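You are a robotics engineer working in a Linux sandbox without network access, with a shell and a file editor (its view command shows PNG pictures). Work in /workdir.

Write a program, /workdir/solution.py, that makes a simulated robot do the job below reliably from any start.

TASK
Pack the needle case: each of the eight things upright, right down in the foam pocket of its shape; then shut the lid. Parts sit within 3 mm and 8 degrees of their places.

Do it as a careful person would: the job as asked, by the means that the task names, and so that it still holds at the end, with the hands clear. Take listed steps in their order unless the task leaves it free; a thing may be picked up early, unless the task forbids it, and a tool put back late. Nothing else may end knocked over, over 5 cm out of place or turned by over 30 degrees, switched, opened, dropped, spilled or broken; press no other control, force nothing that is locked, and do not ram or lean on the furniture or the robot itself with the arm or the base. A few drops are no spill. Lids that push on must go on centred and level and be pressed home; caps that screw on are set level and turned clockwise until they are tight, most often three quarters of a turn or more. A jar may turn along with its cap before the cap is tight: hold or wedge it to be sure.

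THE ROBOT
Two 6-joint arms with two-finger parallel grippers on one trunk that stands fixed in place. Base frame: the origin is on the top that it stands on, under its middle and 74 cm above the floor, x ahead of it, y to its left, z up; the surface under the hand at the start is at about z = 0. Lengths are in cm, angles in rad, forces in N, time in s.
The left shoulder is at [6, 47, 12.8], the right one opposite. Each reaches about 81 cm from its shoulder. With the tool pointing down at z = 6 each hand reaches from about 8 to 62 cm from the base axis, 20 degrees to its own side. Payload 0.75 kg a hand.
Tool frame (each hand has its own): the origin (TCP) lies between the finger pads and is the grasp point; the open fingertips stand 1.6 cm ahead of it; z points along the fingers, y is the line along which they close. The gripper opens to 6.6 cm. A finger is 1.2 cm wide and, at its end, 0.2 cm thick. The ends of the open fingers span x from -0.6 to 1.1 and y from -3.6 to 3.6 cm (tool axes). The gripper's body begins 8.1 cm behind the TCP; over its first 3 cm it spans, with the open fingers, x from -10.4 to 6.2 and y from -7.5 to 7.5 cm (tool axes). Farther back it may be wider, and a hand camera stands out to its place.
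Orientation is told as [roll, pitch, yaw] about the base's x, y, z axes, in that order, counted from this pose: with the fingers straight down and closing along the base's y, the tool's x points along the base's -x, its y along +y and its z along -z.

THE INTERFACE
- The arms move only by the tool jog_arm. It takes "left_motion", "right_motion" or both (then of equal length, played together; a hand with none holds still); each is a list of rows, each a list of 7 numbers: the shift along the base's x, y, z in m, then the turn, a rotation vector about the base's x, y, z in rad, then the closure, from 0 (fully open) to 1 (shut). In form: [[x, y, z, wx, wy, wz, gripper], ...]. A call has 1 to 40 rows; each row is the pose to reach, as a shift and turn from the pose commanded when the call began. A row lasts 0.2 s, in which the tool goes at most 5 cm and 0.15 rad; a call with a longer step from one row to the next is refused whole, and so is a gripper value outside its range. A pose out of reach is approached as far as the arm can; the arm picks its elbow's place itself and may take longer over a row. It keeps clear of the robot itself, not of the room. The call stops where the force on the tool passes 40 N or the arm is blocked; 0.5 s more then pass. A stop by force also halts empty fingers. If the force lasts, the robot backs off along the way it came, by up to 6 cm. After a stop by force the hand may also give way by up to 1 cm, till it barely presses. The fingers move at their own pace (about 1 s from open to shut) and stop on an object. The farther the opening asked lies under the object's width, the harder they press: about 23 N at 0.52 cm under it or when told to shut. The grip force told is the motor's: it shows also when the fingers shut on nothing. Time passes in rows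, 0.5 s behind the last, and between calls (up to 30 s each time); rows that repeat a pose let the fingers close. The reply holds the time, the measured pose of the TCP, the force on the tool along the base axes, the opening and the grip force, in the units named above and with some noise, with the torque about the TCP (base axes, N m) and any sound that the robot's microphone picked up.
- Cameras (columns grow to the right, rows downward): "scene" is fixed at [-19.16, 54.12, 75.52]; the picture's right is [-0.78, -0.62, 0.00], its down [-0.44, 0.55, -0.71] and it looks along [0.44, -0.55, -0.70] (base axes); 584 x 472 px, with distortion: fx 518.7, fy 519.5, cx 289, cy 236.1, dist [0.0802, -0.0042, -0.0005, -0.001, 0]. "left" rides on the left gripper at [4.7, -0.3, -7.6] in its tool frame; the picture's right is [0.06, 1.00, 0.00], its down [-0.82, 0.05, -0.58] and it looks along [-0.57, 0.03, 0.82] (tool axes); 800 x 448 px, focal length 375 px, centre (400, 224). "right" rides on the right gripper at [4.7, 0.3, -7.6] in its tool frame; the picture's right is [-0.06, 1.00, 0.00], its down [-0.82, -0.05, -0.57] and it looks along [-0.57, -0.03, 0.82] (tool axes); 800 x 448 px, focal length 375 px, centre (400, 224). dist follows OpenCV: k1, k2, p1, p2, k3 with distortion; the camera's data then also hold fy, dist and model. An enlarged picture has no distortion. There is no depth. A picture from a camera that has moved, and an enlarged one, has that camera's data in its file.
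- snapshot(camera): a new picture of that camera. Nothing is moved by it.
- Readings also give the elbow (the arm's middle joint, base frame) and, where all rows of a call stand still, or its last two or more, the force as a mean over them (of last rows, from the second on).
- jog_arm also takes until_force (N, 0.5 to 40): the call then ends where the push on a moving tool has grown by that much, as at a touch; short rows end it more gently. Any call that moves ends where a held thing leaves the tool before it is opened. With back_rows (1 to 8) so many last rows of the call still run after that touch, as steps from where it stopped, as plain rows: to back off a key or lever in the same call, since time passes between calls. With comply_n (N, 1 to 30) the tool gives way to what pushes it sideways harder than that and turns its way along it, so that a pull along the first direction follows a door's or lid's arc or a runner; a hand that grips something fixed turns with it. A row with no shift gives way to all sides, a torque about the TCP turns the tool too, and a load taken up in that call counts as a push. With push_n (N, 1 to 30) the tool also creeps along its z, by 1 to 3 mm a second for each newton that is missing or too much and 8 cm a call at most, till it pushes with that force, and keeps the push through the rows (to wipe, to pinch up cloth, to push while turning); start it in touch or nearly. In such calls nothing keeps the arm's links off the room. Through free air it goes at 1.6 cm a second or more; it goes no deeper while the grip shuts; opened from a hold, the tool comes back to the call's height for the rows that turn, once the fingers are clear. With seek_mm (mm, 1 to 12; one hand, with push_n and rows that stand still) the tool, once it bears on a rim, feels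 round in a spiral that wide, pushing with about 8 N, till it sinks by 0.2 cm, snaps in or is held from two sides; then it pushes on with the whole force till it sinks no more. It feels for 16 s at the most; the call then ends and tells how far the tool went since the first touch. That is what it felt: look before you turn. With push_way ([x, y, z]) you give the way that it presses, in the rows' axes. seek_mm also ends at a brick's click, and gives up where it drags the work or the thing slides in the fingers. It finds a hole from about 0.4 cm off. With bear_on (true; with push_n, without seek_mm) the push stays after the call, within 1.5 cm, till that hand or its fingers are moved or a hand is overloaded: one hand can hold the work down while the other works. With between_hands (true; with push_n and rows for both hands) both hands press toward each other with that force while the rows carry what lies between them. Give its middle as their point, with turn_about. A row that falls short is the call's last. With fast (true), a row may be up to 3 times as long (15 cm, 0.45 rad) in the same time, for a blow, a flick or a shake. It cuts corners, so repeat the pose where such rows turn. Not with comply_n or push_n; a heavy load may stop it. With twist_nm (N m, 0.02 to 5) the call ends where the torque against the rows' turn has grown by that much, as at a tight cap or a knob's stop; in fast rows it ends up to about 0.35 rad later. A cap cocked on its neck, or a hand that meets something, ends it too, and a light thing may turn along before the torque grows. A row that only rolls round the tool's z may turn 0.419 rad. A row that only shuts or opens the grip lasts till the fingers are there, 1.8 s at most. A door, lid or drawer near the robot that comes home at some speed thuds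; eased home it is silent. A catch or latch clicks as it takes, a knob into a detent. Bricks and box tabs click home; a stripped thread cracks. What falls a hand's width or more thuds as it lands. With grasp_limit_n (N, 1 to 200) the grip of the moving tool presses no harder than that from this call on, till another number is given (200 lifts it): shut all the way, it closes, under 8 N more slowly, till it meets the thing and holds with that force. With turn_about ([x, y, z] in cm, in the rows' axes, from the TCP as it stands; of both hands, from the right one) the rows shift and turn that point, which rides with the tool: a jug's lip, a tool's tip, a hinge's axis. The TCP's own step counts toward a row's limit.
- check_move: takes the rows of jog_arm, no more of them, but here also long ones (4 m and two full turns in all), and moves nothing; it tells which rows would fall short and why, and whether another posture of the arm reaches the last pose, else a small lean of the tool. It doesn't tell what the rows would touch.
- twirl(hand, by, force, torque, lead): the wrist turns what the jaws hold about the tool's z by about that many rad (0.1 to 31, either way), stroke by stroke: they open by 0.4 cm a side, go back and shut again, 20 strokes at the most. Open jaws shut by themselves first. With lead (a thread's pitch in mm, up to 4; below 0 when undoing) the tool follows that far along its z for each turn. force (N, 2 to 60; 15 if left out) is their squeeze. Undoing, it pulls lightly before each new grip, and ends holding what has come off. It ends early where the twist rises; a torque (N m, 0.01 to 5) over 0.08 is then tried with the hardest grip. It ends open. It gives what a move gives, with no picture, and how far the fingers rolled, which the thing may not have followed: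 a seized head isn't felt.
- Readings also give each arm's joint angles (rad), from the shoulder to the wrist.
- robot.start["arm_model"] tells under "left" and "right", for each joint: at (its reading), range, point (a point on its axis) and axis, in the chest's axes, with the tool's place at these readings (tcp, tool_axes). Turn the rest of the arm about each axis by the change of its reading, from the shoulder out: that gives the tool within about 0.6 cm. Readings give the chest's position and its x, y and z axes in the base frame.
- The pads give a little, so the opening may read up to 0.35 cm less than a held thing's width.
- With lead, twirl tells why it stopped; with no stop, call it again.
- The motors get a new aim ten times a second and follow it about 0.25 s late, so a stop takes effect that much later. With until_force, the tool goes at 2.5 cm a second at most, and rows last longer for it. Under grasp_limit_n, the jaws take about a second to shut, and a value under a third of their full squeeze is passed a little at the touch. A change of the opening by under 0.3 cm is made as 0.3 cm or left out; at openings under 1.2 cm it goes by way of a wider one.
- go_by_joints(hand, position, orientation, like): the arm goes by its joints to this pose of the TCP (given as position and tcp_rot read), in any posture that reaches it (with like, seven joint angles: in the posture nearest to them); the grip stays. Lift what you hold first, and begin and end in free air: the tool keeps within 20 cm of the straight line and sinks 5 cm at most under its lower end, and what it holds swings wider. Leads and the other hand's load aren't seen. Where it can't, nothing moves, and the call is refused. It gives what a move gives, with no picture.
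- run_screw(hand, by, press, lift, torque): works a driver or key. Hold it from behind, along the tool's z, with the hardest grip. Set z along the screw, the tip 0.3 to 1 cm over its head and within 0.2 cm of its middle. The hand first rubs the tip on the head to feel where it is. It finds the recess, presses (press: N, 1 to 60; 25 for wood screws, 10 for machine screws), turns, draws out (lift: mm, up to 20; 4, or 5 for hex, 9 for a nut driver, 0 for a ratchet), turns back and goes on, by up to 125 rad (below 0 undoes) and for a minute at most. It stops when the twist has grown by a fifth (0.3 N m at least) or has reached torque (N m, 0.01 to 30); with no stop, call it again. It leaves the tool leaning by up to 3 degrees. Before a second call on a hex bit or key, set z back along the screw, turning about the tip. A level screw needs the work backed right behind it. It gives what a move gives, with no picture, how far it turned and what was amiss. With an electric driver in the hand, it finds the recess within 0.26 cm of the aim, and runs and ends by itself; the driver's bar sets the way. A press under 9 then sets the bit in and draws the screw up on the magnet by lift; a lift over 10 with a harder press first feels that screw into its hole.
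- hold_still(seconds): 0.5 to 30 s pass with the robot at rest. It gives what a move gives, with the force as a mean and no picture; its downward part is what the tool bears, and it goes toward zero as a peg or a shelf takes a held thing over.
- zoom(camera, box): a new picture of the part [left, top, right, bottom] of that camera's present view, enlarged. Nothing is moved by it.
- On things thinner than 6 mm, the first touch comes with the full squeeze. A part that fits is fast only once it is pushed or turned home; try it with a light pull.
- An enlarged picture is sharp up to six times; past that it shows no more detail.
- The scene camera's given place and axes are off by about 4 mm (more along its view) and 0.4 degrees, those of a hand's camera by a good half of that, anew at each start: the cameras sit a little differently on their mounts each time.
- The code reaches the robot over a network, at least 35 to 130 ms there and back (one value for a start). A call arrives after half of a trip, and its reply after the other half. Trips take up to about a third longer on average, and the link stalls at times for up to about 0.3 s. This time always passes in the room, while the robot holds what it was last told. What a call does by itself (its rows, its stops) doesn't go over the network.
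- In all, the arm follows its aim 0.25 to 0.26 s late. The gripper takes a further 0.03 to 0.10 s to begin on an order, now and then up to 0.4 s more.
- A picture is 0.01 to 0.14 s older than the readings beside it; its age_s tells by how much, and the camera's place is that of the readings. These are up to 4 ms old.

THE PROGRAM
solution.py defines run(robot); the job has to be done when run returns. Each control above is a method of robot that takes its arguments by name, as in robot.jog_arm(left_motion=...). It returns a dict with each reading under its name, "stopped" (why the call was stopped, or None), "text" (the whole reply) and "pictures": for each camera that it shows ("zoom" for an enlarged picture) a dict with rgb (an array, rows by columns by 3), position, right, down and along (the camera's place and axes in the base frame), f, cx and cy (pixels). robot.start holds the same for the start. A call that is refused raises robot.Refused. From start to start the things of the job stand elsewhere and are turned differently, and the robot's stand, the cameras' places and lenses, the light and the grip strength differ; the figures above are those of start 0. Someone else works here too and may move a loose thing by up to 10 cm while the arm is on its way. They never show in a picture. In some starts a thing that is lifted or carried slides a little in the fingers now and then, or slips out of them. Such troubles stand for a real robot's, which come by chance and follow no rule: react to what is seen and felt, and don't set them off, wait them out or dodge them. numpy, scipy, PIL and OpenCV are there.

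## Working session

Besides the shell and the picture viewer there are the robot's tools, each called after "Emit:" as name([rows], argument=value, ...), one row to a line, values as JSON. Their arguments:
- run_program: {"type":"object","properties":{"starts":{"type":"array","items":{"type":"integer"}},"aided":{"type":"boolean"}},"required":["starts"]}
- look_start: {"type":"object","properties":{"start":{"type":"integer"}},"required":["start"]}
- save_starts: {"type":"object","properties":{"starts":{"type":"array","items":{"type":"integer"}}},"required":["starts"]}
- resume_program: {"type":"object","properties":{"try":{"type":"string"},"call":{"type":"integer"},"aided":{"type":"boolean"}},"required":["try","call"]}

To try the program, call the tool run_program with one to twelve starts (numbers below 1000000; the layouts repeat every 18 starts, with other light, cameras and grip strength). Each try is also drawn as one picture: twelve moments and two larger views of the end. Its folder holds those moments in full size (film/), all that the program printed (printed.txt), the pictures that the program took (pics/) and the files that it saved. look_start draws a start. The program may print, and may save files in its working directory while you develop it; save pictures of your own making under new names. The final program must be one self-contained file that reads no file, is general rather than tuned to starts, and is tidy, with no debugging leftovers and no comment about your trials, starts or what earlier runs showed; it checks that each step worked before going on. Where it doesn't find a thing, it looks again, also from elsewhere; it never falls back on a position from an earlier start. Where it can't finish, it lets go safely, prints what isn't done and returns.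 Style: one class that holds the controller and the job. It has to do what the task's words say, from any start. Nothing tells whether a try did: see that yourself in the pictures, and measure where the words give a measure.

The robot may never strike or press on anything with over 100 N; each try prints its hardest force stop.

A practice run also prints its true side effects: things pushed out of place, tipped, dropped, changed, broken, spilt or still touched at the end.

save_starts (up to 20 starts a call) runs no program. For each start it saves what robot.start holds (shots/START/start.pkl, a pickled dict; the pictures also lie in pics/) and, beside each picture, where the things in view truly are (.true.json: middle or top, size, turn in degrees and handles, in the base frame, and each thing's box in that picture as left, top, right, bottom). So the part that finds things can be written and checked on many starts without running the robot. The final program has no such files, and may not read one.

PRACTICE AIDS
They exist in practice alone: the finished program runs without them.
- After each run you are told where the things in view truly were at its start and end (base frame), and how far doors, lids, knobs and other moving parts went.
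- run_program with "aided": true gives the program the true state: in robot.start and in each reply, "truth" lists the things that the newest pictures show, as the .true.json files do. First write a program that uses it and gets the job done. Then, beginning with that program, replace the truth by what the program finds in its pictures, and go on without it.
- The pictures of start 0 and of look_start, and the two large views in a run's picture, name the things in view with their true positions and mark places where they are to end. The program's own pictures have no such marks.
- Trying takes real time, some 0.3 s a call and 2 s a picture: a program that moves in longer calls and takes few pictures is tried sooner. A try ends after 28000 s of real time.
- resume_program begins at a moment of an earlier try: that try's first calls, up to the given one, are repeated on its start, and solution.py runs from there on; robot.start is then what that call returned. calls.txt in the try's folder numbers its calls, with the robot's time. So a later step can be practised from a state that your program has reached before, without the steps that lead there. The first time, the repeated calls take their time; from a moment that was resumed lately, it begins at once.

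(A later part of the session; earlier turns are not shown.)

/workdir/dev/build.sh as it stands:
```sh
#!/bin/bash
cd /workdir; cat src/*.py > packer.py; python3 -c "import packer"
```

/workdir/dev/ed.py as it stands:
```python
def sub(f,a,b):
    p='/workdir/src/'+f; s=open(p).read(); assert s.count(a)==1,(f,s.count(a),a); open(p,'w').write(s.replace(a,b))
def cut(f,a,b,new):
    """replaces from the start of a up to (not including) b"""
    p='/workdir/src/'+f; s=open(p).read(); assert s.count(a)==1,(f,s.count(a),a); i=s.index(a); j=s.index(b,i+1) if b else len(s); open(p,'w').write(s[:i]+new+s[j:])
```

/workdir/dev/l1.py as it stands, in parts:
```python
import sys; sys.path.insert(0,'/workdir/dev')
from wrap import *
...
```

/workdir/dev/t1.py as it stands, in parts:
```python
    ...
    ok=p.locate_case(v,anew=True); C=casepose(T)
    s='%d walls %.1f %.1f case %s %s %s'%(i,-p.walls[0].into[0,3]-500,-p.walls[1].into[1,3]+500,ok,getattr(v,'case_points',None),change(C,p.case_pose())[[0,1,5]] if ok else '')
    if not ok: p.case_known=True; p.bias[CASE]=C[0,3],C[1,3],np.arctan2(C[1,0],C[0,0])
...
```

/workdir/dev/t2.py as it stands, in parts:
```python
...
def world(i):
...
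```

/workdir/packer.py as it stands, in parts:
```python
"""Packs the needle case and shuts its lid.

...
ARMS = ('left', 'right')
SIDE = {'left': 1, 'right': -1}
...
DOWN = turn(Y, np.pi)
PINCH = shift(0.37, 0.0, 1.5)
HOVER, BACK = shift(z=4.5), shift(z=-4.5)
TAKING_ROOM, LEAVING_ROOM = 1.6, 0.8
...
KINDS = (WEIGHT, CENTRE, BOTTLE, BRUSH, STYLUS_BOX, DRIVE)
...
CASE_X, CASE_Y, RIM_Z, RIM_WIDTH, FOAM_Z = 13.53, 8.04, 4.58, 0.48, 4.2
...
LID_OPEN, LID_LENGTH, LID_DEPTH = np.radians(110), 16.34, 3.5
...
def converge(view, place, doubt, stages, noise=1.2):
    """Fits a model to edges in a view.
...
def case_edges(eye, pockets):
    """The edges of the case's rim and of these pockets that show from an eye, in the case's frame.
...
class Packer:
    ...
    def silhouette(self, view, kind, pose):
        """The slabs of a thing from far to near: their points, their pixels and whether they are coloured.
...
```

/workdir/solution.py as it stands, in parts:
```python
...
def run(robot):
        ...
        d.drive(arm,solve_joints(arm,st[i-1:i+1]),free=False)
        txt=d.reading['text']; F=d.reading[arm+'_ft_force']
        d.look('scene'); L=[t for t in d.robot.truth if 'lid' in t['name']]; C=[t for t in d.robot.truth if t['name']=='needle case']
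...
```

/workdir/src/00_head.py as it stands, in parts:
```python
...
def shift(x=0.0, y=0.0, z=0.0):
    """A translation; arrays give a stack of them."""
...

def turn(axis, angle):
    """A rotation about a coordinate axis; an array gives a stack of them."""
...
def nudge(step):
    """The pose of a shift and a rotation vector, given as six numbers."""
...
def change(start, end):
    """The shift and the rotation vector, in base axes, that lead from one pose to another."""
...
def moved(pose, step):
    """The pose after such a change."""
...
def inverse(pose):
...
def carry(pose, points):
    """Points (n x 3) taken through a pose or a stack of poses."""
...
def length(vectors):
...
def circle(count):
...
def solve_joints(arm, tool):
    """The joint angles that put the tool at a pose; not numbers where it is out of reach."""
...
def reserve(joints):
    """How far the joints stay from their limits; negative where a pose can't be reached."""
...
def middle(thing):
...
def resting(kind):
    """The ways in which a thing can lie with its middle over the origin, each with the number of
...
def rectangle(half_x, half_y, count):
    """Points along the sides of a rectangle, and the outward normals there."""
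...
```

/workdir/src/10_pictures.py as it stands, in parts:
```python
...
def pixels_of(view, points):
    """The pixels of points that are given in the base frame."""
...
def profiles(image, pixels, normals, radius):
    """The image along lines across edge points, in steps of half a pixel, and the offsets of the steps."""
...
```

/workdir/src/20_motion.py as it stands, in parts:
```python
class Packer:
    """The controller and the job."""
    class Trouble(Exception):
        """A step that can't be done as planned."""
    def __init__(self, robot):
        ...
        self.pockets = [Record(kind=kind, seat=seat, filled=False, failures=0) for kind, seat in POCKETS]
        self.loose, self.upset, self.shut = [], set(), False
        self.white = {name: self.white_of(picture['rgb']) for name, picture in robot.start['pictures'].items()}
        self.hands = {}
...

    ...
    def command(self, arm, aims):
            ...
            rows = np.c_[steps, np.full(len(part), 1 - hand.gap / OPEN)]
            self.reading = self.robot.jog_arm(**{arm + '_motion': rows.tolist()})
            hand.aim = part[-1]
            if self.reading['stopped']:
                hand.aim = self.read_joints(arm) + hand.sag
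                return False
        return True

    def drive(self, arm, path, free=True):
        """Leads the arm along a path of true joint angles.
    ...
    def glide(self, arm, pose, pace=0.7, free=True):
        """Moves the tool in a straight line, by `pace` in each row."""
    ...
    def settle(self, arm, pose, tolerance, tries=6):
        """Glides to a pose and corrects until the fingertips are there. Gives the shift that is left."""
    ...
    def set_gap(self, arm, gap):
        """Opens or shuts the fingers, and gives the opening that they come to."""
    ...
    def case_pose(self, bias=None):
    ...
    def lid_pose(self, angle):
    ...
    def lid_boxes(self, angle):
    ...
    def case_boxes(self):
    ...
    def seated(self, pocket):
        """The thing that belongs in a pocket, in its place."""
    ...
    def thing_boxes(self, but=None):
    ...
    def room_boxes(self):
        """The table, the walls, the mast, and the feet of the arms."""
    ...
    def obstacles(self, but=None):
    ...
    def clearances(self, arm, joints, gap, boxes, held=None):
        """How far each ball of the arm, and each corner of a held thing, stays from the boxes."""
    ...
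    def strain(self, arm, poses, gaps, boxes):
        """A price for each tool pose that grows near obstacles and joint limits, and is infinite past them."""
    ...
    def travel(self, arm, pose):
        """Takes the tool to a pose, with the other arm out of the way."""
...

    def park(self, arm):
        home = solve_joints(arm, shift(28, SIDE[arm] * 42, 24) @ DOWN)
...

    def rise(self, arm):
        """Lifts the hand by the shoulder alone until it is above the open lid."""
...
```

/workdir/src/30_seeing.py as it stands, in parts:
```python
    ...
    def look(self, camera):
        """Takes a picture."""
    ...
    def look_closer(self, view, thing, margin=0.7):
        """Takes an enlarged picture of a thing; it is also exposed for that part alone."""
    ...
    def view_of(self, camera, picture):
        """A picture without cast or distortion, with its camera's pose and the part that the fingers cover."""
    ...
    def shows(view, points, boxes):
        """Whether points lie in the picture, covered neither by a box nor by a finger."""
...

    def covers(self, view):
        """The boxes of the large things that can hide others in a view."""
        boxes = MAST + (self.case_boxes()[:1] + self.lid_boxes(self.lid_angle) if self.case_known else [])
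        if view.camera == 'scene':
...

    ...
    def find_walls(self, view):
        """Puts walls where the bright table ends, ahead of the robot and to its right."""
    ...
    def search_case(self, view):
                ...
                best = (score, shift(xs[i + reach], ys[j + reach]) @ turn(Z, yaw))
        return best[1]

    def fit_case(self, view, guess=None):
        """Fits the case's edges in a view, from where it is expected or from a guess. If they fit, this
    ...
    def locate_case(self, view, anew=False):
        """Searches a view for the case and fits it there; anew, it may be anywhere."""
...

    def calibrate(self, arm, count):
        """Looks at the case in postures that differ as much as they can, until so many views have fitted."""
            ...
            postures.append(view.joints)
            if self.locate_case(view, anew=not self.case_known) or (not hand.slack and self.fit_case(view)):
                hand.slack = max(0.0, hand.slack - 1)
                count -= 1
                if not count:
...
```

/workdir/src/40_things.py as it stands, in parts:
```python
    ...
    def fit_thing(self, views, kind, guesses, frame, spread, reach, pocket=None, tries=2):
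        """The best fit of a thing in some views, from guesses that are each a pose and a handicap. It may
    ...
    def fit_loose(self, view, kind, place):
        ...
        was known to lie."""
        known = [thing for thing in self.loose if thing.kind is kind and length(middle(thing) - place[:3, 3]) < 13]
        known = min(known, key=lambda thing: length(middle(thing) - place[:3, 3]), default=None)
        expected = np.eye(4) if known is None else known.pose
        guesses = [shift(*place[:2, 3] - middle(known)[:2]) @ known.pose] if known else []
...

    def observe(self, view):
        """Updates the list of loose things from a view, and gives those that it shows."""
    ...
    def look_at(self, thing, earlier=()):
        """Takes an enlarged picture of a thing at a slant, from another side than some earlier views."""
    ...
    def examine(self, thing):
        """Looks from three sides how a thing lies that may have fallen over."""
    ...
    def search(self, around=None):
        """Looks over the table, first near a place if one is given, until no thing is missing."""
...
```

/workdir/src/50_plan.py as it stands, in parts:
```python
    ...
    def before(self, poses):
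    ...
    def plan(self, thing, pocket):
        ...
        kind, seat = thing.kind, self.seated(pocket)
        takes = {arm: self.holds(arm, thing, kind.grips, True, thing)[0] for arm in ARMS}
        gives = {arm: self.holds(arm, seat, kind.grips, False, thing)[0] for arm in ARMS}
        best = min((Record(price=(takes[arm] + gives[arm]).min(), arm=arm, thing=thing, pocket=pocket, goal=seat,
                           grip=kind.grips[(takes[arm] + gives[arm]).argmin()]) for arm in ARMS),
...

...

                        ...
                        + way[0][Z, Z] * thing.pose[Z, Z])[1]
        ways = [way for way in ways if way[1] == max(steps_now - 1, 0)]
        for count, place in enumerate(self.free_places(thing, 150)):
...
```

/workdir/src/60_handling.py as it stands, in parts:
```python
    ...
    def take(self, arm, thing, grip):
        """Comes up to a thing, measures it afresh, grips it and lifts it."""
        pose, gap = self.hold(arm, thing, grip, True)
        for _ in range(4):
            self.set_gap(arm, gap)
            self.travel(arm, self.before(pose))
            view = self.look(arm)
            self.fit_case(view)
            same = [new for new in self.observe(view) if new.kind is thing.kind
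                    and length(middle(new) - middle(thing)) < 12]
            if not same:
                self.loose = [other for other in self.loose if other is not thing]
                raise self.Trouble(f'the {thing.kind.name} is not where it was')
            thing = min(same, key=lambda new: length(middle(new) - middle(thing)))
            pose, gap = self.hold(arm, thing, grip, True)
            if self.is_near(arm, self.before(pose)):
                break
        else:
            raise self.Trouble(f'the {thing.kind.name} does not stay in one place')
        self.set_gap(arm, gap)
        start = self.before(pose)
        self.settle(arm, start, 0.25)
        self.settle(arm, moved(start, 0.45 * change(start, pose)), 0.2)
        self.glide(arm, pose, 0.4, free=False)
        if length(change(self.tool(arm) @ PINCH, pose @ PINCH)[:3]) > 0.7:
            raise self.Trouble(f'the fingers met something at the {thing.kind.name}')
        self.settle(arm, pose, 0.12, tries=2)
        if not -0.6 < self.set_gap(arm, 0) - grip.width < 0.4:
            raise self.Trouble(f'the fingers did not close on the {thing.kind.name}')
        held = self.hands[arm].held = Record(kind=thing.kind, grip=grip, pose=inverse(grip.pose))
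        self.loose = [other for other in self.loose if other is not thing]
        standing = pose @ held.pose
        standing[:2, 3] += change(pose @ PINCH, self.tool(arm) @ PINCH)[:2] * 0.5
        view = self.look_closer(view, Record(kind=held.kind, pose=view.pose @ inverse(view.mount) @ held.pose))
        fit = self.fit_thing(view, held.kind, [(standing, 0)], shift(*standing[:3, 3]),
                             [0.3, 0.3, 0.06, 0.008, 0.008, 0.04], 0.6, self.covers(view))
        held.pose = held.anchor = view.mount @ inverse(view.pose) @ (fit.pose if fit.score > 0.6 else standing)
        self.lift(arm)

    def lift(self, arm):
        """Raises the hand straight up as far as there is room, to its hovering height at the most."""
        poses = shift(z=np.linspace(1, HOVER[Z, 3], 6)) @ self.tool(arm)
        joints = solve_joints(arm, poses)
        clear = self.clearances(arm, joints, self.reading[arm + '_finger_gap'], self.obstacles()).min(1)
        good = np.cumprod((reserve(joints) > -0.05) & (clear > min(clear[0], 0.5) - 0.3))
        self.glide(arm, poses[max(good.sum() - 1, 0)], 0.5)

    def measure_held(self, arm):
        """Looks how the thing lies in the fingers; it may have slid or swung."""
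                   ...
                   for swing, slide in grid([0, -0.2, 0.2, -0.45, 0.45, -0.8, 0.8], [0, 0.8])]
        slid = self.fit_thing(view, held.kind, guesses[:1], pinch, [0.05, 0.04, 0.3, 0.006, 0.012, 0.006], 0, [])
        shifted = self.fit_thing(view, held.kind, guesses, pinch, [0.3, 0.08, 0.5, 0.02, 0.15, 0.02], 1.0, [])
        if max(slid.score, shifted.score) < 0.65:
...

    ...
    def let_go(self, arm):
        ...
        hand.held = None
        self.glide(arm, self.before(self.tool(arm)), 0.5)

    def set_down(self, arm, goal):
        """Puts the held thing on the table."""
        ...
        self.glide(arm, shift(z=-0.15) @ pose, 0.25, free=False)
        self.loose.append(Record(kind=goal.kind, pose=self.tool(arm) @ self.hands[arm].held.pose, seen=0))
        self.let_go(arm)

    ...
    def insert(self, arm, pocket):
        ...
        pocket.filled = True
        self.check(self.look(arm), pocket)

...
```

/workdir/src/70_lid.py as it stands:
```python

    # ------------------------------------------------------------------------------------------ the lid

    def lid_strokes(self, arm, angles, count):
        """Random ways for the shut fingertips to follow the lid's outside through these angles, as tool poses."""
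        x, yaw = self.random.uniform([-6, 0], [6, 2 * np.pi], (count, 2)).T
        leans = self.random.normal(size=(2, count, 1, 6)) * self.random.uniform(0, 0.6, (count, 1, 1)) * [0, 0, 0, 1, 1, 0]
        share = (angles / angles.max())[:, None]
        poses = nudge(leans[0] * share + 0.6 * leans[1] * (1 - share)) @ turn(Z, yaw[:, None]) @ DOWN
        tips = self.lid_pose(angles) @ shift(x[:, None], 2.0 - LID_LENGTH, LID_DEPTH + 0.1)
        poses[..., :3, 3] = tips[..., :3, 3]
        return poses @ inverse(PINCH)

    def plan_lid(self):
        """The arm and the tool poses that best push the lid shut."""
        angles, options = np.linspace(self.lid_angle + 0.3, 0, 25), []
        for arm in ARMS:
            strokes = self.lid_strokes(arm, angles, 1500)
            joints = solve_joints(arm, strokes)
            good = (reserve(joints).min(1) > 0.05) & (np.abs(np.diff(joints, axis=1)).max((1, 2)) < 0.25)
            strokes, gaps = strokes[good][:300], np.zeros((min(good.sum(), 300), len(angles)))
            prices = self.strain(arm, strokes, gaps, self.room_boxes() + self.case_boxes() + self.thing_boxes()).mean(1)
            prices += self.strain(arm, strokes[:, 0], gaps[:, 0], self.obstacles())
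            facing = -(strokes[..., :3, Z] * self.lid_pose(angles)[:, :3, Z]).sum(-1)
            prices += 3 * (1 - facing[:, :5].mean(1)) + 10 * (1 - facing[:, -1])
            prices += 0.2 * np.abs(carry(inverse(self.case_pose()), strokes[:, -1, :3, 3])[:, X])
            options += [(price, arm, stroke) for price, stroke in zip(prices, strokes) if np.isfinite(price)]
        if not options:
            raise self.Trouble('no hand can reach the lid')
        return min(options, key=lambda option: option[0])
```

```bash
cd /workdir && python3 - <<'EOF'
import sys,re; sys.path.insert(0,'/workdir/dev')
from ed import *
cut('40_things.py',"        known = [thing for thing in self.loose if","        expected = np","""        known = next((thing for thing in self.loose
                      if thing.kind is kind and length((middle(thing) - place[:3, 3])[:2]) < 3.0), None)
""")
sub('20_motion.py',"""            self.reading = self.robot.jog_arm(**{arm + '_motion': rows.tolist()})
""","""            try:
                self.reading = self.robot.jog_arm(**{arm + '_motion': rows.tolist()})
            except self.robot.Refused as refusal:
                raise self.Trouble(f'a move of the {arm} arm was refused: {refusal}') from refusal
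""")
sub('20_motion.py','''    def park(self, arm):''','''    def retreat(self, arm, pose):
        """Moves the tool straight toward a pose, as far as there is room."""
        start = self.tool(arm)
        poses = moved(start, np.linspace(0, 1, 8)[:, None] * change(start, pose))
        joints = solve_joints(arm, poses)
        clear = self.clearances(arm, joints, self.reading[arm + '_finger_gap'], self.obstacles()).min(1)
        good = np.cumprod((reserve(joints) > -0.05) & (clear > min(clear[0], 0.5) - 0.3)).sum()
        if good > 1:
            self.glide(arm, poses[good - 1], 0.5)

    def park(self, arm):''')
cut('50_plan.py',"        takes = {arm:","        gives = {arm","""        takes = {arm: self.holds(arm, thing, kind.grips, True, thing)[0]
                 + pocket.failures * self.random.uniform(0, 3, len(kind.grips)) for arm in ARMS}
""")
cut('50_plan.py',"        ways = [way for way in ways if way[1] == max","        return best\n\n    def free_places",'''        ways = [way for way in ways if steps_now - 1 <= way[1] <= steps_now]
        for count, place in enumerate(self.free_places(thing, 200)):
            lying, steps = ways[count % len(ways)]
            stop = Record(kind=kind, pose=place @ lying)
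            first, arm, grip = link(takes, stop, False)
            if first + 6 < best.price:
                handy = min(length(place[:2, 3] - [32, side * 27]) for side in SIDE.values())
                price = 6 + first + min(link(gives, stop, True)[0], 30 * (steps + 1) + handy / 2 if steps_now else np.inf)
                if price < best.price:
                    best = Record(price=price, arm=arm, thing=thing, pocket=None, goal=stop, grip=grip)
            if best.price < ideal + 0.1 * count:
                break
''')
sub('60_handling.py',"""            pose, gap = self.hold(arm, thing, grip, True)
            if self.is_near""","""            if not thing.sure:
                raise self.Trouble(f'the {thing.kind.name} seems to have fallen over')
            pose, gap = self.hold(arm, thing, grip, True)
            if self.is_near""")
sub('60_handling.py',"""        self.glide(arm, pose, 0.4, free=False)
""","""        self.in_hand = thing
        self.glide(arm, pose, 0.4, free=False)
""")
cut('60_handling.py',"        fit = self.fit_thing(view, held.kind, [(standing","    def measure_held","""        fit = self.fit_thing([view], held.kind, [(standing, 0)], shift(*standing[:3, 3]),
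                             [0.3, 0.3, 0.06, 0.008, 0.008, 0.04], 0.6)
        held.pose = held.anchor = view.mount @ inverse(view.pose) @ (fit.pose if fit.score > 0.6 else standing)
        self.retreat(arm, HOVER @ self.tool(arm))

""")
sub('60_handling.py',"self.fit_thing(view, held.kind, guesses[:1], pinch, [0.05, 0.04, 0.3, 0.006, 0.012, 0.006], 0, [])","self.fit_thing([view], held.kind, guesses[:1], pinch, [0.05, 0.04, 0.3, 0.006, 0.012, 0.006], 0)")
sub('60_handling.py',"self.fit_thing(view, held.kind, guesses, pinch, [0.3, 0.08, 0.5, 0.02, 0.15, 0.02], 1.0, [])","self.fit_thing([view], held.kind, guesses, pinch, [0.3, 0.08, 0.5, 0.02, 0.15, 0.02], 1.0)")
sub('60_handling.py',"""        self.fit_case(view)
        view = self.look_closer(view, Record(kind=held.kind, pose=view.pose @ inverse(view.mount) @ held.pose))
        tool =""","""        if not self.fit_case(view) and view.misses_case:
            self.follow_case(view)
        view = self.look_closer(view, Record(kind=held.kind, pose=view.pose @ inverse(view.mount) @ held.pose))
        tool =""")
sub('60_handling.py',"        self.glide(arm, self.before(self.tool(arm)), 0.5)\n\n    def set_down","        self.retreat(arm, self.before(self.tool(arm)))\n\n    def set_down")
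sub('60_handling.py',"self.loose.append(Record(kind=goal.kind, pose=self.tool(arm) @ self.hands[arm].held.pose, seen=0))","self.loose.append(Record(kind=goal.kind, pose=self.tool(arm) @ self.hands[arm].held.pose, seen=0, sure=sure))")
sub('60_handling.py',"def set_down(self, arm, goal):","def set_down(self, arm, goal, sure=True):")
cut('60_handling.py',"        self.check(self.look(arm), pocket)",None,'''        view = self.look(arm)
        self.fit_case(view)
        self.check(pocket, self.look_closer(view, self.seated(pocket)))

    def sits_right(self, pocket, views):
        """Whether views show the thing right down and upright in its pocket."""
        seat = self.seated(pocket).pose
        guesses = [(shift(z=rise) @ seat, 0.02 * rise) for rise in (0, 0.6, 1.2, 2.2)]
        fit = self.fit_thing(views, pocket.kind, guesses, seat, [0.1, 0.1, 0.5, 0.06, 0.06, 0.04], 0.4, pocket)
        miss = change(seat, fit.pose)
        return fit.score > 0.65 and length(miss[:2]) < 0.3 and miss[Z] < 0.22 and length(miss[3:5]) < 0.1

    def check(self, pocket, view):
        """Checks a pocket in a view, and in doubt from two more sides. A thing that sits badly counts as loose."""
        if self.sits_right(pocket, [view]):
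            return
        thing, views = self.seated(pocket), []
        for _ in range(2):
            views.append(self.look_at(thing, views))
        if not self.sits_right(pocket, views):
            pocket.filled, thing.seen, thing.sure = False, 0, False
            self.upset.add(thing.kind.name)
            self.loose.append(thing)
            raise self.Trouble(f'the {pocket.kind.name} does not sit right in its pocket')

    def free_hand(self, arm):
        """Sets down what a hand holds, and draws it back."""
        hand = self.hands[arm]
        if self.holding(arm):
            self.retreat(arm, HOVER @ self.tool(arm))
            kind, grip = hand.held.kind, Record(pose=inverse(hand.held.pose), width=hand.held.grip.width, price=0)
            goals = [Record(kind=kind, pose=place @ lying, price=5 * steps + 0.1 * length((place - self.tool(arm))[:3, 3]))
                     for place in self.free_places(hand.held, 50) for lying, steps in resting(kind)]
            self.set_down(arm, min(goals, key=lambda goal: goal.price + self.holds(arm, goal, [grip], False)[0][0]), False)
        else:
            hand.held = None
            self.set_gap(arm, max(hand.gap, self.reading[arm + '_finger_gap'] + TAKING_ROOM * (not hand.gap)))
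            if self.tool(arm)[Z, 3] < 9:
                self.retreat(arm, self.before(self.tool(arm)))
''')
sub('60_handling.py',"        self.in_hand = thing\n","        thing.sure = False\n")
sub('30_seeing.py','''    def calibrate(self''','''    def follow_case(self, view):
        """Finds the case again if it has been moved."""
        if not self.locate_case(view, anew=True):
            self.locate_case(self.look('scene'), anew=True)

    def calibrate(self''')
open('/workdir/src/70_lid.py','w').write('''
    # ------------------------------------------------------------------------------------------ the lid

    def find_lid(self):
        """Sets the lid's angle to that at which the edges of its shell show best in the scene picture."""
        view, (rim, outward) = self.look('scene'), rectangle(CASE_X, CASE_Y, 20)
        brightness, boxes = np.log(view.image.mean(2) + 20), self.covers(view, lid=False)
        points = np.vstack([rim + [0, CASE_Y - LID_LENGTH, z] for z in (0, LID_DEPTH)])
        along = np.tile(np.cross([0, 0, 1], outward), (2, 1))

        def contrast(angle):
            pose, shell = self.lid_pose(angle), self.lid_boxes(angle)[0]
            shell.radius = -0.3
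            pixels, ahead = (pixels_of(view, carry(pose, points + step * along)) for step in (0, 0.1))
            lines, _ = profiles(brightness, pixels, (ahead - pixels)[:, ::-1] * [1, -1] / length(ahead - pixels)[:, None], 0.5)
            seen = self.shows(view, carry(pose, points), boxes + [shell])
            return np.minimum(np.abs(lines[:, -1] - lines[:, 0]), 0.5) @ seen / (seen.sum() + 10)

        self.lid_angle = max(np.linspace(0, LID_OPEN, 111), key=contrast)

    def swing_lid(self):
        """Pushes the lid over with shut fingers that follow its outside."""
        count, angles = 3000, np.linspace(self.lid_angle + 0.25, 0.15, 25)
        x, inset, yaw = self.random.uniform([-11, 1.0, 0], [11, 2.5, 2 * np.pi], (count, 3)).T[..., None]
        leans = self.random.normal(size=(2, count, 1, 6)) * self.random.uniform(0, 0.6, (count, 1, 1)) * [0, 0, 0, 1, 1, 0]
        share = np.linspace(0, 1, len(angles))[:, None]
        strokes = nudge(leans[0] * (1 - share) + 0.6 * leans[1] * share) @ turn(Z, yaw) @ DOWN
        strokes[..., :3, 3] = (self.lid_pose(angles) @ shift(x, inset - LID_LENGTH, LID_DEPTH + 0.2))[..., :3, 3]
        strokes = strokes @ inverse(PINCH)
        facing = -(strokes[..., :3, Z] * self.lid_pose(angles)[:, :3, Z]).sum(-1)
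        basic = 4 * np.maximum(0.7 - facing.min(1), 0) + (0.15 * np.abs(x) + np.abs(inset - 2))[:, 0]
        options = []
        for arm in ARMS:
            joints = solve_joints(arm, strokes)
            good = (reserve(joints).min(1) > 0.05) & (np.abs(np.diff(joints, axis=1)).max((1, 2)) < 0.12)
            good = np.flatnonzero(good)[:400]
            gaps, boxes = np.zeros((len(good), len(angles))), self.room_boxes() + self.case_boxes() + self.thing_boxes()
            prices = (basic[good] + self.strain(arm, strokes[good], gaps, boxes).mean(1)
                      + self.strain(arm, strokes[good, 0], gaps[:, 0], self.obstacles()))
            options += [(price, arm, index) for price, index in zip(prices, good) if np.isfinite(price)]
        if not options:
            raise self.Trouble('no hand can reach behind the lid')
        _, arm, index = min(options)
        self.set_gap(arm, 0)
        self.travel(arm, strokes[index, 0])
        self.drive(arm, solve_joints(arm, strokes[index, 1:]), free=False)
        self.lid_angle = 0.0
        self.retreat(arm, HOVER @ self.tool(arm))

    def press_lid(self):
        """Presses on the front of the lid, ever harder, until its catch takes."""
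        count = 1500
        x, azimuth, lean, yaw = self.random.uniform([-5, 0, 0, 0], [5, 2 * np.pi, 0.7, 2 * np.pi], (count, 4)).T
        poses = (self.lid_pose(0.0) @ shift(x, 1.6 - LID_LENGTH, LID_DEPTH) @ turn(Z, azimuth) @ turn(Y, lean)
                 @ turn(Z, yaw) @ DOWN @ inverse(PINCH))
        prices = {arm: self.strain(arm, shift(z=2.5) @ poses, np.zeros(count), self.obstacles()) + 8 * lean ** 2
                  + 0.3 * np.abs(x) + np.where(reserve(solve_joints(arm, shift(z=-6) @ poses)) > 0, 0, np.inf) for arm in ARMS}
        arm = min(ARMS, key=lambda arm: prices[arm].min())
        if np.isinf(prices[arm].min()):
            raise self.Trouble('no hand can reach the front of the lid')
        pose = poses[prices[arm].argmin()]
        self.set_gap(arm, 0)
        self.travel(arm, shift(z=2.5) @ pose)
        self.settle(arm, shift(z=1.5) @ pose, 0.2)
        for depth in np.arange(0.4, 6.5, 0.6):
            self.drive(arm, solve_joints(arm, shift(z=np.array([0.6, 0.3, 0]) - depth) @ pose), free=False)
            height = change(pose @ PINCH, self.tool(arm) @ PINCH)[Z]
            self.shut = 'click' in self.reading['text'] or (depth > 2.5 and abs(height) < 0.25)
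            if self.shut or height < -0.6:
                break
        self.drive(arm, solve_joints(arm, shift(z=np.linspace(-depth, 2.5, 12)) @ pose), free=False)
        if not self.shut:
            raise self.Trouble('the catch of the lid does not take')

    def inspect(self):
        """Checks once more that every thing sits right in its pocket."""
        waiting = list(self.pockets)
        while waiting:
            view = self.look_at(self.seated(waiting[0]))
            self.check(waiting.pop(0), view)

    def shut_lid(self):
        """Swings the lid down and presses it home."""
        for _ in range(3):
            for arm in ARMS:
                self.park(arm)
            self.find_lid()
            if self.lid_angle < 0.15:
                return self.press_lid()
            if self.lid_angle > 1.7:
                self.inspect()
            self.swing_lid()
        raise self.Trouble('the lid does not come down')
''')
sub('30_seeing.py','''    def covers(self, view):''','''    def covers(self, view, lid=True):''')
sub('30_seeing.py',"self.case_boxes()[:1] + self.lid_boxes(self.lid_angle) if","self.case_boxes()[:1] + self.lid_boxes(self.lid_angle) * lid if")
open('/workdir/src/90_run.py','w').write('''
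    # ------------------------------------------------------------------------------------------ the job

    def survey(self):
        """Finds the walls, the case and the things, and calibrates both arms."""
        self.find_walls(self.view_of('scene', self.robot.start['pictures']['scene']))
        for arm in ARMS:
            self.rise(arm)
        for arm in ARMS:
            self.park(arm)
        self.locate_case(self.look('scene'), anew=True)
        for arm in ARMS:
            self.calibrate(arm, 6)
            self.park(arm)
        view = self.look('scene')
        self.locate_case(view)
        self.find_walls(view)
        self.observe(view)
        self.surveyed = True

    def advance(self):
        """Does the next step of the job."""
        for arm in ARMS:
            self.free_hand(arm)
        if not self.surveyed:
            return self.survey()
        if all(pocket.filled for pocket in self.pockets):
            return self.shut_lid()
        self.search(self.mishap)
        self.mishap = None
        doubtful = [thing for thing in self.loose if not thing.sure]
        if doubtful:
            return self.examine(doubtful[0])
        pocket, move = self.next_move()
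        if move is None:
            self.setbacks += 3
            raise self.Trouble('no thing can be taken to its pocket')
        try:
            self.take(move.arm, move.thing, move.grip)
            if move.pocket is None:
                self.set_down(move.arm, move.goal)
            else:
                self.insert(move.arm, pocket)
        except self.Trouble:
            pocket.failures += 0.5
            self.upset.add(pocket.kind.name)
            self.mishap = self.tool(move.arm)[:3, 3]
            raise

    def work(self):
        """Works until the lid is shut or there have been too many setbacks, and then clears the hands."""
        for _ in range(80):
            if self.shut or self.setbacks > 25:
                break
            try:
                self.advance()
            except self.Trouble as trouble:
                self.setbacks += 1
                print(f'Setback: {trouble}.')
        for arm in ARMS:
            for step in (self.free_hand, self.park):
                try:
                    step(arm)
                except self.Trouble as trouble:
                    print(f'Setback: {trouble}.')
        undone = [f'the {pocket.kind.name} is not packed' for pocket in self.pockets if not pocket.filled]
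        undone += [] if self.shut else ['the lid is not shut']
        print(f"Not done: {'; '.join(undone)}." if undone else 'The case is packed and shut.')


def run(robot):
    Packer(robot).work()
''')
sub('20_motion.py',"        self.loose, self.upset, self.shut = [], set(), False\n","        self.loose, self.upset, self.mishap, self.setbacks = [], set(), None, 0\n        self.surveyed = self.shut = False\n")
EOF
dev/build.sh && cd dev && cat > t5.py <<'EOF'
from t2 import *
for i in range(18):
    p=world(i); p.look=lambda c:p.view_of('scene',p.robot.start['pictures']['scene']); v=p.look(0); p.locate_case(v); p.find_lid(); a=np.degrees(p.lid_angle); p.lid_angle=LID_OPEN
    p.loose=[]
    for k in p.pockets: k.filled=True
    out=[]
    p.set_gap=lambda *a:0; p.drive=lambda *a,**k:0; p.retreat=lambda *a:0; p.settle=lambda *a:0; p.reading=dict(p.reading,text='click')
    p.travel=lambda arm,pose: out.append((arm,np.round(np.degrees(np.arccos(-pose[2,2]))),carry(inverse(p.case_pose()),pose[:3,3])[0].round(1)))
    try: p.swing_lid(); p.press_lid()
    except Exception as e: out.append(repr(e))
    print(i,round(a),*[' '.join(map(str,o)) if type(o)==tuple else o for o in out])
EOF
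python3 t5.py
```

```text
0 110 left 47.0 [ 2.7 20.7 16.2] right 1.0 [-0.1 -6.1 12.1]
1 101 right 64.0 [10.9 20.4 15.4] right 2.0 [-0.2 -6.8 12.1]
2 110 right 71.0 [ 2.5 21.1 15.8] left 1.0 [-0.1 -6.1 12.1]
3 110 right 64.0 [-0.6 21.  14.7] left 1.0 [-0.1 -6.1 12.1]
4 109 right 70.0 [ 0.7 20.9 14.6] left 1.0 [-0.1 -6.1 12.1]
5 110 left 69.0 [ 2.4 20.9 15.3] right 6.0 [-0.4 -6.5 12.1]
6 107 right 70.0 [ 0.6 20.9 14.6] left 1.0 [-0.1 -6.1 12.1]
7 108 right 66.0 [-2.8 20.5 15.2] left 1.0 [-0.1 -6.1 12.1]
8 109 right 56.0 [-2.9 19.7 15.1] right 24.0 [ 0.9 -5.6 11.8]
9 109 right 50.0 [-3.4 20.9 15.2] right 2.0 [-0.2 -6.8 12.1]
10 110 right 64.0 [-1.  20.9 14.7] left 8.0 [ 0.1 -5.9 12. ]
11 0 right 64.0 [10.8 20.6 15.4] right 2.0 [-0.2 -6.8 12.1]
12 110 left 47.0 [ 2.6 20.7 16.2] right 1.0 [-0.1 -6.1 12.1]
13 110 right 70.0 [ 0.5 20.8 14.6] left 1.0 [-0.1 -6.1 12.1]
14 109 left 57.0 [-10.2  21.   15.4] right 12.0 [-0.3 -6.9 12.1]
15 110 left 57.0 [-10.   20.9  15.4] right 1.0 [-0.1 -6.1 12.1]
16 110 right 56.0 [-2.3 20.2 15.1] left 2.0 [-0.2 -6.8 12.1]
17 110 left 57.0 [-11.   21.1  15.4] right 5.0 [ 0.2 -6.5 12.1]
```

```bash
cd /workdir/dev && cat > t6.py <<'EOF'
from t2 import *
ims=[]
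for i in (1,11,6):
    p=world(i); v=p.view_of('scene',p.robot.start['pictures']['scene']); p.locate_case(v)
    im=cv2.resize(np.clip(v.image[:,:,::-1]*1.3,0,255).astype(np.uint8),None,fx=3,fy=3)
    rim,_=rectangle(CASE_X,CASE_Y,20)
    for z in (0,LID_DEPTH):
        for u in pixels_of(v,carry(p.lid_pose(LID_OPEN),rim+[0,CASE_Y-LID_LENGTH,z])): cv2.circle(im,tuple((u*3+1).round().astype(int).tolist()),1,(255,0,255),-1)
    c=(pixels_of(v,carry(p.lid_pose(1.),[0,-8,0]))[0]*3).astype(int); ims.append(im[max(c[1]-280,0):max(c[1]-280,0)+560,max(c[0]-280,0):max(c[0]-280,0)+560])
cv2.imwrite('../v/a.jpg',np.hstack(ims))
EOF
python3 t6.py
```

```text
(no output)
```

View /workdir/v/a.jpg

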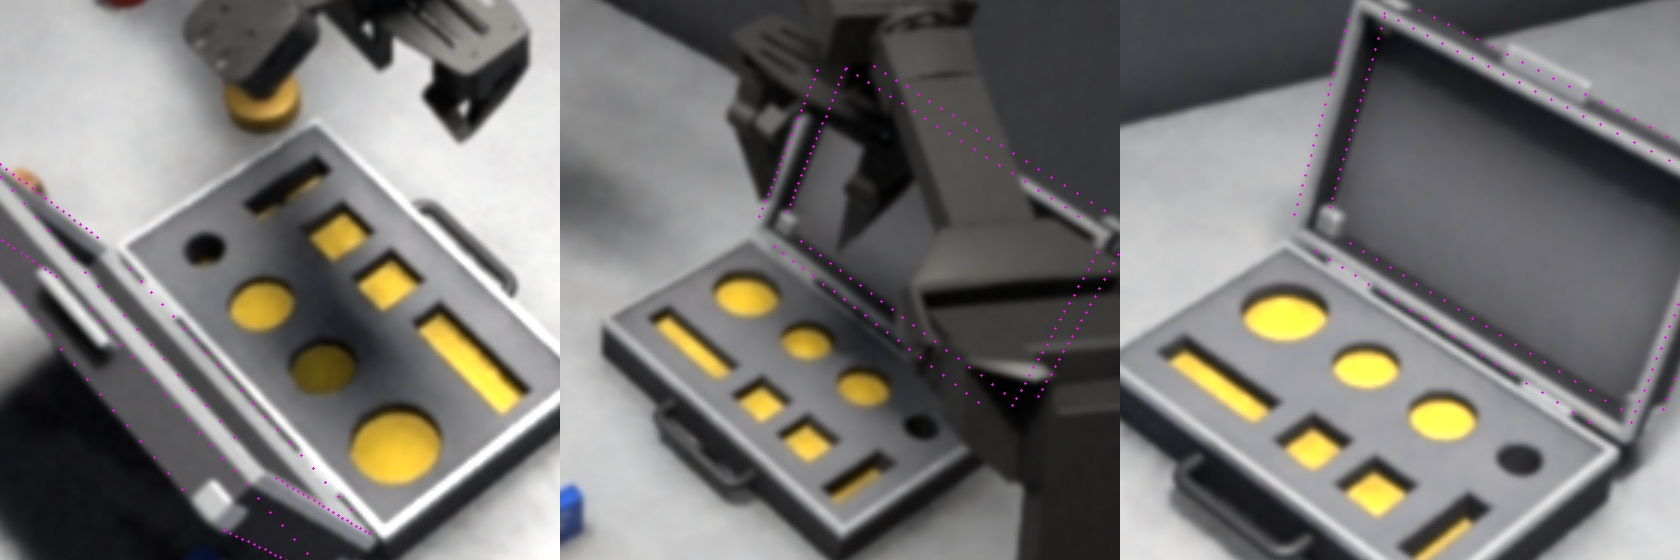

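```bash
cd /workdir && python3 - <<'EOF'
import sys,re; sys.path.insert(0,'/workdir/dev')
from ed import *
cut('70_lid.py',"    def find_lid(self):","    def swing_lid","")
sub('70_lid.py',"np.linspace(self.lid_angle + 0.25, 0.15, 25)","np.linspace(LID_OPEN + 0.25, 0.15, 25)")
sub('70_lid.py',"np.maximum(0.7 - facing.min(1), 0)","np.maximum(0.55 - facing.min(1), 0)")
sub('70_lid.py',"""        if not self.shut:
            raise""","""        if height < -0.6:
            self.lid_angle = LID_OPEN
        if not self.shut:
            raise""")
cut('70_lid.py',"    def inspect(self):",None,'''    def shut_lid(self):
        """Checks once more that every thing sits right, swings the lid down and presses it home."""
        if self.lid_angle:
            for pocket in self.pockets:
                self.check(pocket, self.look_at(self.seated(pocket)))
            self.swing_lid()
        self.press_lid()
''')
sub('30_seeing.py','''    def covers(self, view, lid=True):''','''    def covers(self, view):''')
sub('30_seeing.py',"self.lid_boxes(self.lid_angle) * lid if","self.lid_boxes(self.lid_angle) if")
EOF
dev/build.sh && cat > dev/wrap.py <<'EOF'
import sys, time, pickle, traceback, builtins; sys.path.insert(0,'/workdir')
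from packer import *
import packer
np.set_printoptions(precision=2,suppress=True,linewidth=200)
NAME={k.name:k for k in KINDS}
LOG=open('log.txt','w')
def log(*a): print(*a,file=LOG,flush=True)
packer.print=log
def short(k): return k.name.split()[-1]
class Spy:
    """counts calls and keeps the newest truth"""
    def __init__(s,r): s.r=r; s.start=r.start; s.n=0; s.truth=r.start.get('truth'); s.Refused=r.Refused; s.case=[t for t in s.truth or [] if t['name']=='needle case']
    def __getattr__(s,name):
        def f(**kw):
            s.n+=1; o=getattr(s.r,name)(**kw)
            if o.get('truth') is not None:
                s.truth=o['truth']; c=[t for t in s.truth if t['name']=='needle case']
                if c and s.case and (c[0]['centre'],c[0]['yaw'])!=(s.case[0]['centre'],s.case[0]['yaw']): log(f'[{s.n}] TRUECASE moved',s.case[0]['centre'],s.case[0]['yaw'],c[0]['centre'],c[0]['yaw'])
                s.case=c or s.case
                for t in s.truth:
                    if 'now' in t and abs(t['now']-s.__dict__.get('lid',110))>.15: log(f'[{s.n}] LID',t['now']); s.lid=t['now']
            if o.get('stopped'): log(f'[{s.n}] STOPPED',o['stopped'][:90])
            t=[l for l in o['text'].split('\n') if any(w in l for w in ('reach','sound','hear','click','thud'))]
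            if t: log(f'[{s.n}] TEXT',t)
            return o
        return f
class Dev(Packer):
    pics=True; verbose=False
    def __init__(s,robot):
        super().__init__(Spy(robot)); s.k=0; s.lastfit=None
    def p(s,*a): log(f'[{s.robot.n}]',*a)
    def true_of(s,kind,near):
        c=[t for t in (s.robot.truth or []) if t['name']==kind.name]
        return min(c,key=lambda t:length(np.array(t['centre'])-near)) if c else None
    def look(s,camera):
        v=super().look(camera); v.n=s.robot.n; s.lastview=v; return v
    def look_closer(s,view,thing,*a):
        v=super().look_closer(view,thing,*a); v.n=s.robot.n; s.lastview=v; return v
    def save(s,view,tag,fits=(),case=False):
        if not s.pics: return
        im=np.clip(view.image[:,:,::-1]*1.2,0,255).astype(np.uint8).copy()
        for f in fits:
            for P,uv,c in s.silhouette(view,f.kind,f.pose): cv2.polylines(im,[cv2.convexHull(np.clip(uv*16,-99999,99999).astype(np.int32))],True,(255,255,0),1,shift=4)
        if case and s.case_known:
            C=s.case_pose(); P,_,y=case_edges(carry(inverse(C),view.pose[:3,3])[0],[k for k in s.pockets if not k.filled]); P=carry(C,P); ok=s.shows(view,P,s.lid_boxes(s.lid_angle))
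            for u in pixels_of(view,P[ok]): cv2.circle(im,(int(round(u[0])),int(round(u[1]))),1,(255,0,255),-1)
        cv2.imwrite(f'd{getattr(view,"n",0):04d}_{tag}.jpg',im,[cv2.IMWRITE_JPEG_QUALITY,80])
    def fit_case(s,view,guess=None):
        b=s.case_pose(); v0=view.pose.copy(); ok=super().fit_case(view,guess); n=packer.converge.last[2:]
        if n[1]>40 and (s.verbose or (not ok and n[1]>90) or length(change(b,s.case_pose())[:2])>.3): s.p('case',view.camera,ok,int(n[0]),n[1],'cam',change(v0,view.pose)*[1,1,1,57,57,57],'case',change(b,s.case_pose())[[0,1,5]]*[1,1,57])
        if (not ok and n[1]>80): s.save(view,'case',case=True)
        return ok
    def tell(s,t):
        m=middle(t); tr=s.true_of(t.kind,m); tilt=np.degrees(np.arccos(np.clip(t.pose[2,2],-1,1)))
        return '%s(%.1f,%.1f %.2f/%.1f%s%s%s%s)'%(short(t.kind),m[0],m[1],t.score,t.seen,'' if t.sure else '?','' if tilt<10 else ' UP%s'%t.pose[:3,2].round(1),' err%.1f'%length(m-tr['centre']) if tr else '',' WRONG%d'%tr['tilt'] if tr and abs(tr['tilt']-tilt)>10 else '')
    def observe(s,view):
        th=super().observe(view)
        s.p('obs',view.camera,*map(s.tell,th)); s.save(view,'obs',th); return th
    def look_at(s,*a):
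        v=super().look_at(*a); s.seenfrom=getattr(s,'seenfrom',[])[-2:]+[v]; return v
    def examine(s,thing):
        n=len(s.loose)
        try: super().examine(thing)
        finally:
            ok=len(s.loose)==n
            s.p('EXAMINE',s.tell(s.loose[-1]) if ok else 'lost','lying %.3f tumbled %.3f'%(s.prevfit.merit,s.lastfit.merit))
            for v in s.seenfrom: s.save(v,'exam',s.loose[-1:] if ok else [s.lastfit])
            if s.pics: pickle.dump(dict(views=[{k:(x.astype(np.float16) if k=='image' else x) for k,x in vars(v).items() if k not in('hsv','masks')} for v in s.seenfrom],thing=(thing.kind.name,thing.pose),bias=s.bias,filled=[k.filled for k in s.pockets],truth=s.true_of(thing.kind,middle(thing))),open(f'exam{s.robot.n}.pkl','wb'))
    def fit_thing(s,*a,**k):
        f=super().fit_thing(*a,**k); s.prevfit=s.lastfit; s.lastfit=f; return f
    def measure_held(s,arm):
        h=s.hands[arm].held; b=h.pose.copy()
        try: super().measure_held(arm)
        finally:
            if s.holding(arm):
                v=s.lastview; f=Record(kind=h.kind,pose=v.pose@inverse(v.mount)@h.pose); m=middle(f); tr=s.true_of(h.kind,m); A,B=s.prevfit,s.lastfit; Hh=shift(z=h.kind.half[2])
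                s.p('held',short(h.kind),'SLIP' if h.anchor is h.pose else '','%.2f/%d %.2f/%d'%(A.score,A.fitting,B.score,B.fitting),'d',change(b@Hh,h.pose@Hh)[[0,1,2,4]]*[1,1,1,57],*(['err',s.rel(m)-s.trel(tr['centre']),'tilt %.1f vs'%np.degrees(np.arccos(min(1,f.pose[2,2]))),tr['tilt']] if tr else []))
                s.save(v,'held',[f],True)
    def rel(s,m): return carry(inverse(s.case_pose()),m)[0]
    def trel(s,m): return carry(inverse(truecase(s.robot.case)),m)[0]
    def press(s,arm,pose,height):
        n=s.robot.n; ok=super().press(arm,pose,height); s.p('press %.1f'%height,ok,s.robot.n-n,change(pose@PINCH,s.tool(arm)@PINCH)[:3]); return ok
    def sits_right(s,pocket,views):
        ok=super().sits_right(pocket,views)
        f=s.lastfit; seat=s.seated(pocket); tr=s.true_of(pocket.kind,middle(seat))
        s.p('CHECK',short(pocket.kind),ok,'%.2f'%f.score,change(seat.pose,f.pose)[:5]*[1,1,1,57,57],*(['true',s.trel(tr['centre'])-s.rel(middle(seat)),tr['tilt']] if tr else []))
        s.save(views[-1],'check',[f],True); return ok
    def settle(s,arm,pose,*a,**k):
        n=s.robot.n; m=super().settle(arm,pose,*a,**k)
        if s.verbose or length(m[:2])>.2: s.p('settle',s.robot.n-n,m)
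        return m
    def glide(s,arm,pose,pace=0.7,free=True):
        super().glide(arm,pose,pace,free)
        if not free and s.verbose: s.p('contact glide',change(pose@PINCH,s.tool(arm)@PINCH)*[1,1,1,57,57,57],s.reading[arm+'_ft_force'])
    def next_move(s):
        pk,m=super().next_move()
        if m: s.p('=== MOVE',short(pk.kind),m.arm,'%.1f'%m.price,'direct' if m.pocket else 'RELAY %s %s'%(m.goal.pose[:3,3],m.goal.pose[:3,2]),'w',m.grip.width,'lean %.0f'%np.degrees(np.arccos(-m.grip.pose[2,2])))
        return pk,m
    def advance(s):
        try: super().advance()
        except s.Trouble:
            s.p('at',' < '.join(f.name for f in traceback.extract_tb(sys.exc_info()[2])[::-1] if 'wrap' not in f.filename)); raise
    def swing_lid(s): s.p('=== LID'); super().swing_lid()
_cv=packer.converge
def _conv(*a,**k): _conv.last=_cv(*a,**k); return _conv.last
packer.converge=_conv
def truecase(T):
    c=[t for t in T if t['name']=='needle case'][0]; return shift(*c['centre'][:2])@turn(Z,np.radians(c['yaw']))@shift(0,1.4)
EOF
cat > dev/whole.py <<'EOF'
import sys; sys.path.insert(0,'/workdir/dev')
from wrap import *
def run(robot):
    d=Dev(robot)
    try: d.work()
    except Exception: traceback.print_exc(file=LOG); print(traceback.format_exc()[-400:])
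    d.p('END',[int(k.filled) for k in d.pockets],d.shut,'setbacks',d.setbacks,'cpu %.0f'%time.process_time())
    print('END',sum(k.filled for k in d.pockets),d.shut,'setbacks',d.setbacks)
    pickle.dump({k:v for k,v in d.__dict__.items() if k in('bias','doubt','walls','white')},open('state.pkl','wb'))
EOF
cp dev/whole.py solution.py; cd dev; sed -i "s/getattr(v,'case_points',None)/''/" t1.py; python3 t1.py 2>&1 | cut -c1-200; df -h /workdir | tail -1; du -sh ../runs
```

```text
0 walls 63.5 -65.5 case True  [-0.43  0.77 -0.  ] dri:0.8/0.93 wei:0.9/0.92 cen:0.8/0.88 box:1.0/0.86 box:0.9/0.86 bot:0.8/0.84 cen:1.0/0.85 bru:0.9/0.86 0.1 3.5
1 walls 70.0 -64.0 case True  [-0.58 -0.11  0.  ] dri:0.6/0.92 cen:0.5/0.87 box:0.7/0.85 cen:0.6/0.87 box:0.5/0.81 wei:0.7/0.78 bru:0.6/0.70 0.1 3.6
2 walls 61.5 -59.5 case True  [0.06 0.26 0.  ] wei:0.4/0.91 bru:0.5/0.89 dri:0.3/0.90 box:0.2/0.86 bot:0.2/0.84 cen:0.2/0.80 cen:0.3/0.80 0.1 3.8
3 walls 67.5 -56.5 case True  [-0.06  0.46 -0.  ] wei:0.6/0.91 box:0.5/0.87 dri:0.4/0.83 bot:0.4/0.81 box:0.6/0.85 bru:0.9/0.82 cen:0.5/0.80 0.1 3.0
4 walls 72.0 -62.0 case True  [-0.91 -0.15  0.01] dri:1.0/0.94 wei:1.0/0.90 bru:1.0/0.87 box:0.9/0.81 cen:1.1/0.85 bot:0.8/0.80 box:1.0/0.71 0.1 3.6
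5 walls 71.0 -62.5 case True  [-0.8  -0.27  0.01] dri:0.8/0.92 wei:0.7/0.91 box:0.9/0.85 box:0.8/0.85 cen:0.8/0.86 bot:0.8/0.84 bru:0.9/0.85 cen:0.8/0.85 0.1 3.6
6 walls 68.0 -62.0 case True  [-0.09  0.18  0.01] dri:0.2/0.93 cen:0.2/0.87 box:0.2/0.85 bot:0.3/0.84 box:0.3/0.80 0.1 3.2
7 walls 61.5 -55.0 case True  [-0.2   1.19  0.  ] wei:1.0/0.93 box:1.2/0.88 bru:0.9/0.88 bot:1.2/0.88 cen:0.9/0.87 dri:1.1/0.83 0.1 3.9
8 walls 71.0 -60.0 case True  [ 0.18 -0.42 -0.01] dri:0.6/0.91 wei:0.1/0.88 box:2.2/0.84 cen:0.4/0.79 box:0.4/0.74 bot:0.6/0.72 0.1 2.8
9 walls 61.0 -66.5 case False   dri:0.7/0.88 box:1.1/0.86 bot:0.8/0.84 box:0.8/0.82 0.1 4.1
10 walls 68.5 -61.5 case True  [-0.64  0.23 -0.  ] dri:0.7/0.96 wei:0.7/0.89 cen:0.7/0.88 box:0.7/0.85 bot:0.6/0.85 bru:0.7/0.86 box:0.7/0.74 0.1 3.3
11 walls 66.5 -54.0 case True  [-0.39  0.32  0.  ] wei:0.5/0.92 dri:0.5/0.91 cen:0.4/0.86 box:0.5/0.85 cen:0.6/0.83 bot:0.5/0.79 0.1 3.1
12 walls 74.0 -62.0 case True  [-0.18  0.06 -0.  ] dri:0.2/0.96 wei:0.2/0.91 bot:0.2/0.89 box:0.1/0.86 cen:0.2/0.89 bru:0.2/0.87 cen:0.2/0.86 box:0.1/0.84 0.1 3.5
13 walls 61.0 -62.0 case True  [0.03 0.03 0.  ] wei:0.1/0.93 dri:0.0/0.88 box:0.1/0.85 bot:0.2/0.84 cen:0.1/0.87 box:0.1/0.79 0.1 3.0
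14 walls 71.0 -62.0 case False   wei:0.7/0.91 dri:0.3/0.89 cen:0.3/0.89 cen:0.8/0.86 bru:0.8/0.84 box:0.4/0.83 bot:0.4/0.79 box:0.6/0.79 0.1 3.2
15 walls 69.0 -67.5 case True  [0.33 0.01 0.  ] dri:0.3/0.93 wei:0.4/0.91 bot:0.1/0.90 box:0.6/0.83 cen:0.5/0.86 box:0.1/0.81 bru:0.3/0.83 cen:0.1/0.84 0.1 3.1
16 walls 66.0 -54.0 case True  [-0.06 -0.25 -0.01] dri:0.3/0.92 wei:0.4/0.91 bru:0.3/0.87 cen:0.3/0.87 box:0.3/0.82 cen:0.2/0.86 bot:0.2/0.75 0.1 3.2
17 walls 66.5 -68.5 case False   dri:0.8/0.87 cen:0.6/0.88 wei:0.8/0.87 box:0.7/0.85 bru:0.9/0.84 box:0.9/0.82 bot:0.7/0.78 0.1 3.4
/dev/vda        252G  2.1G   80G   3% /
638M	../runs
```

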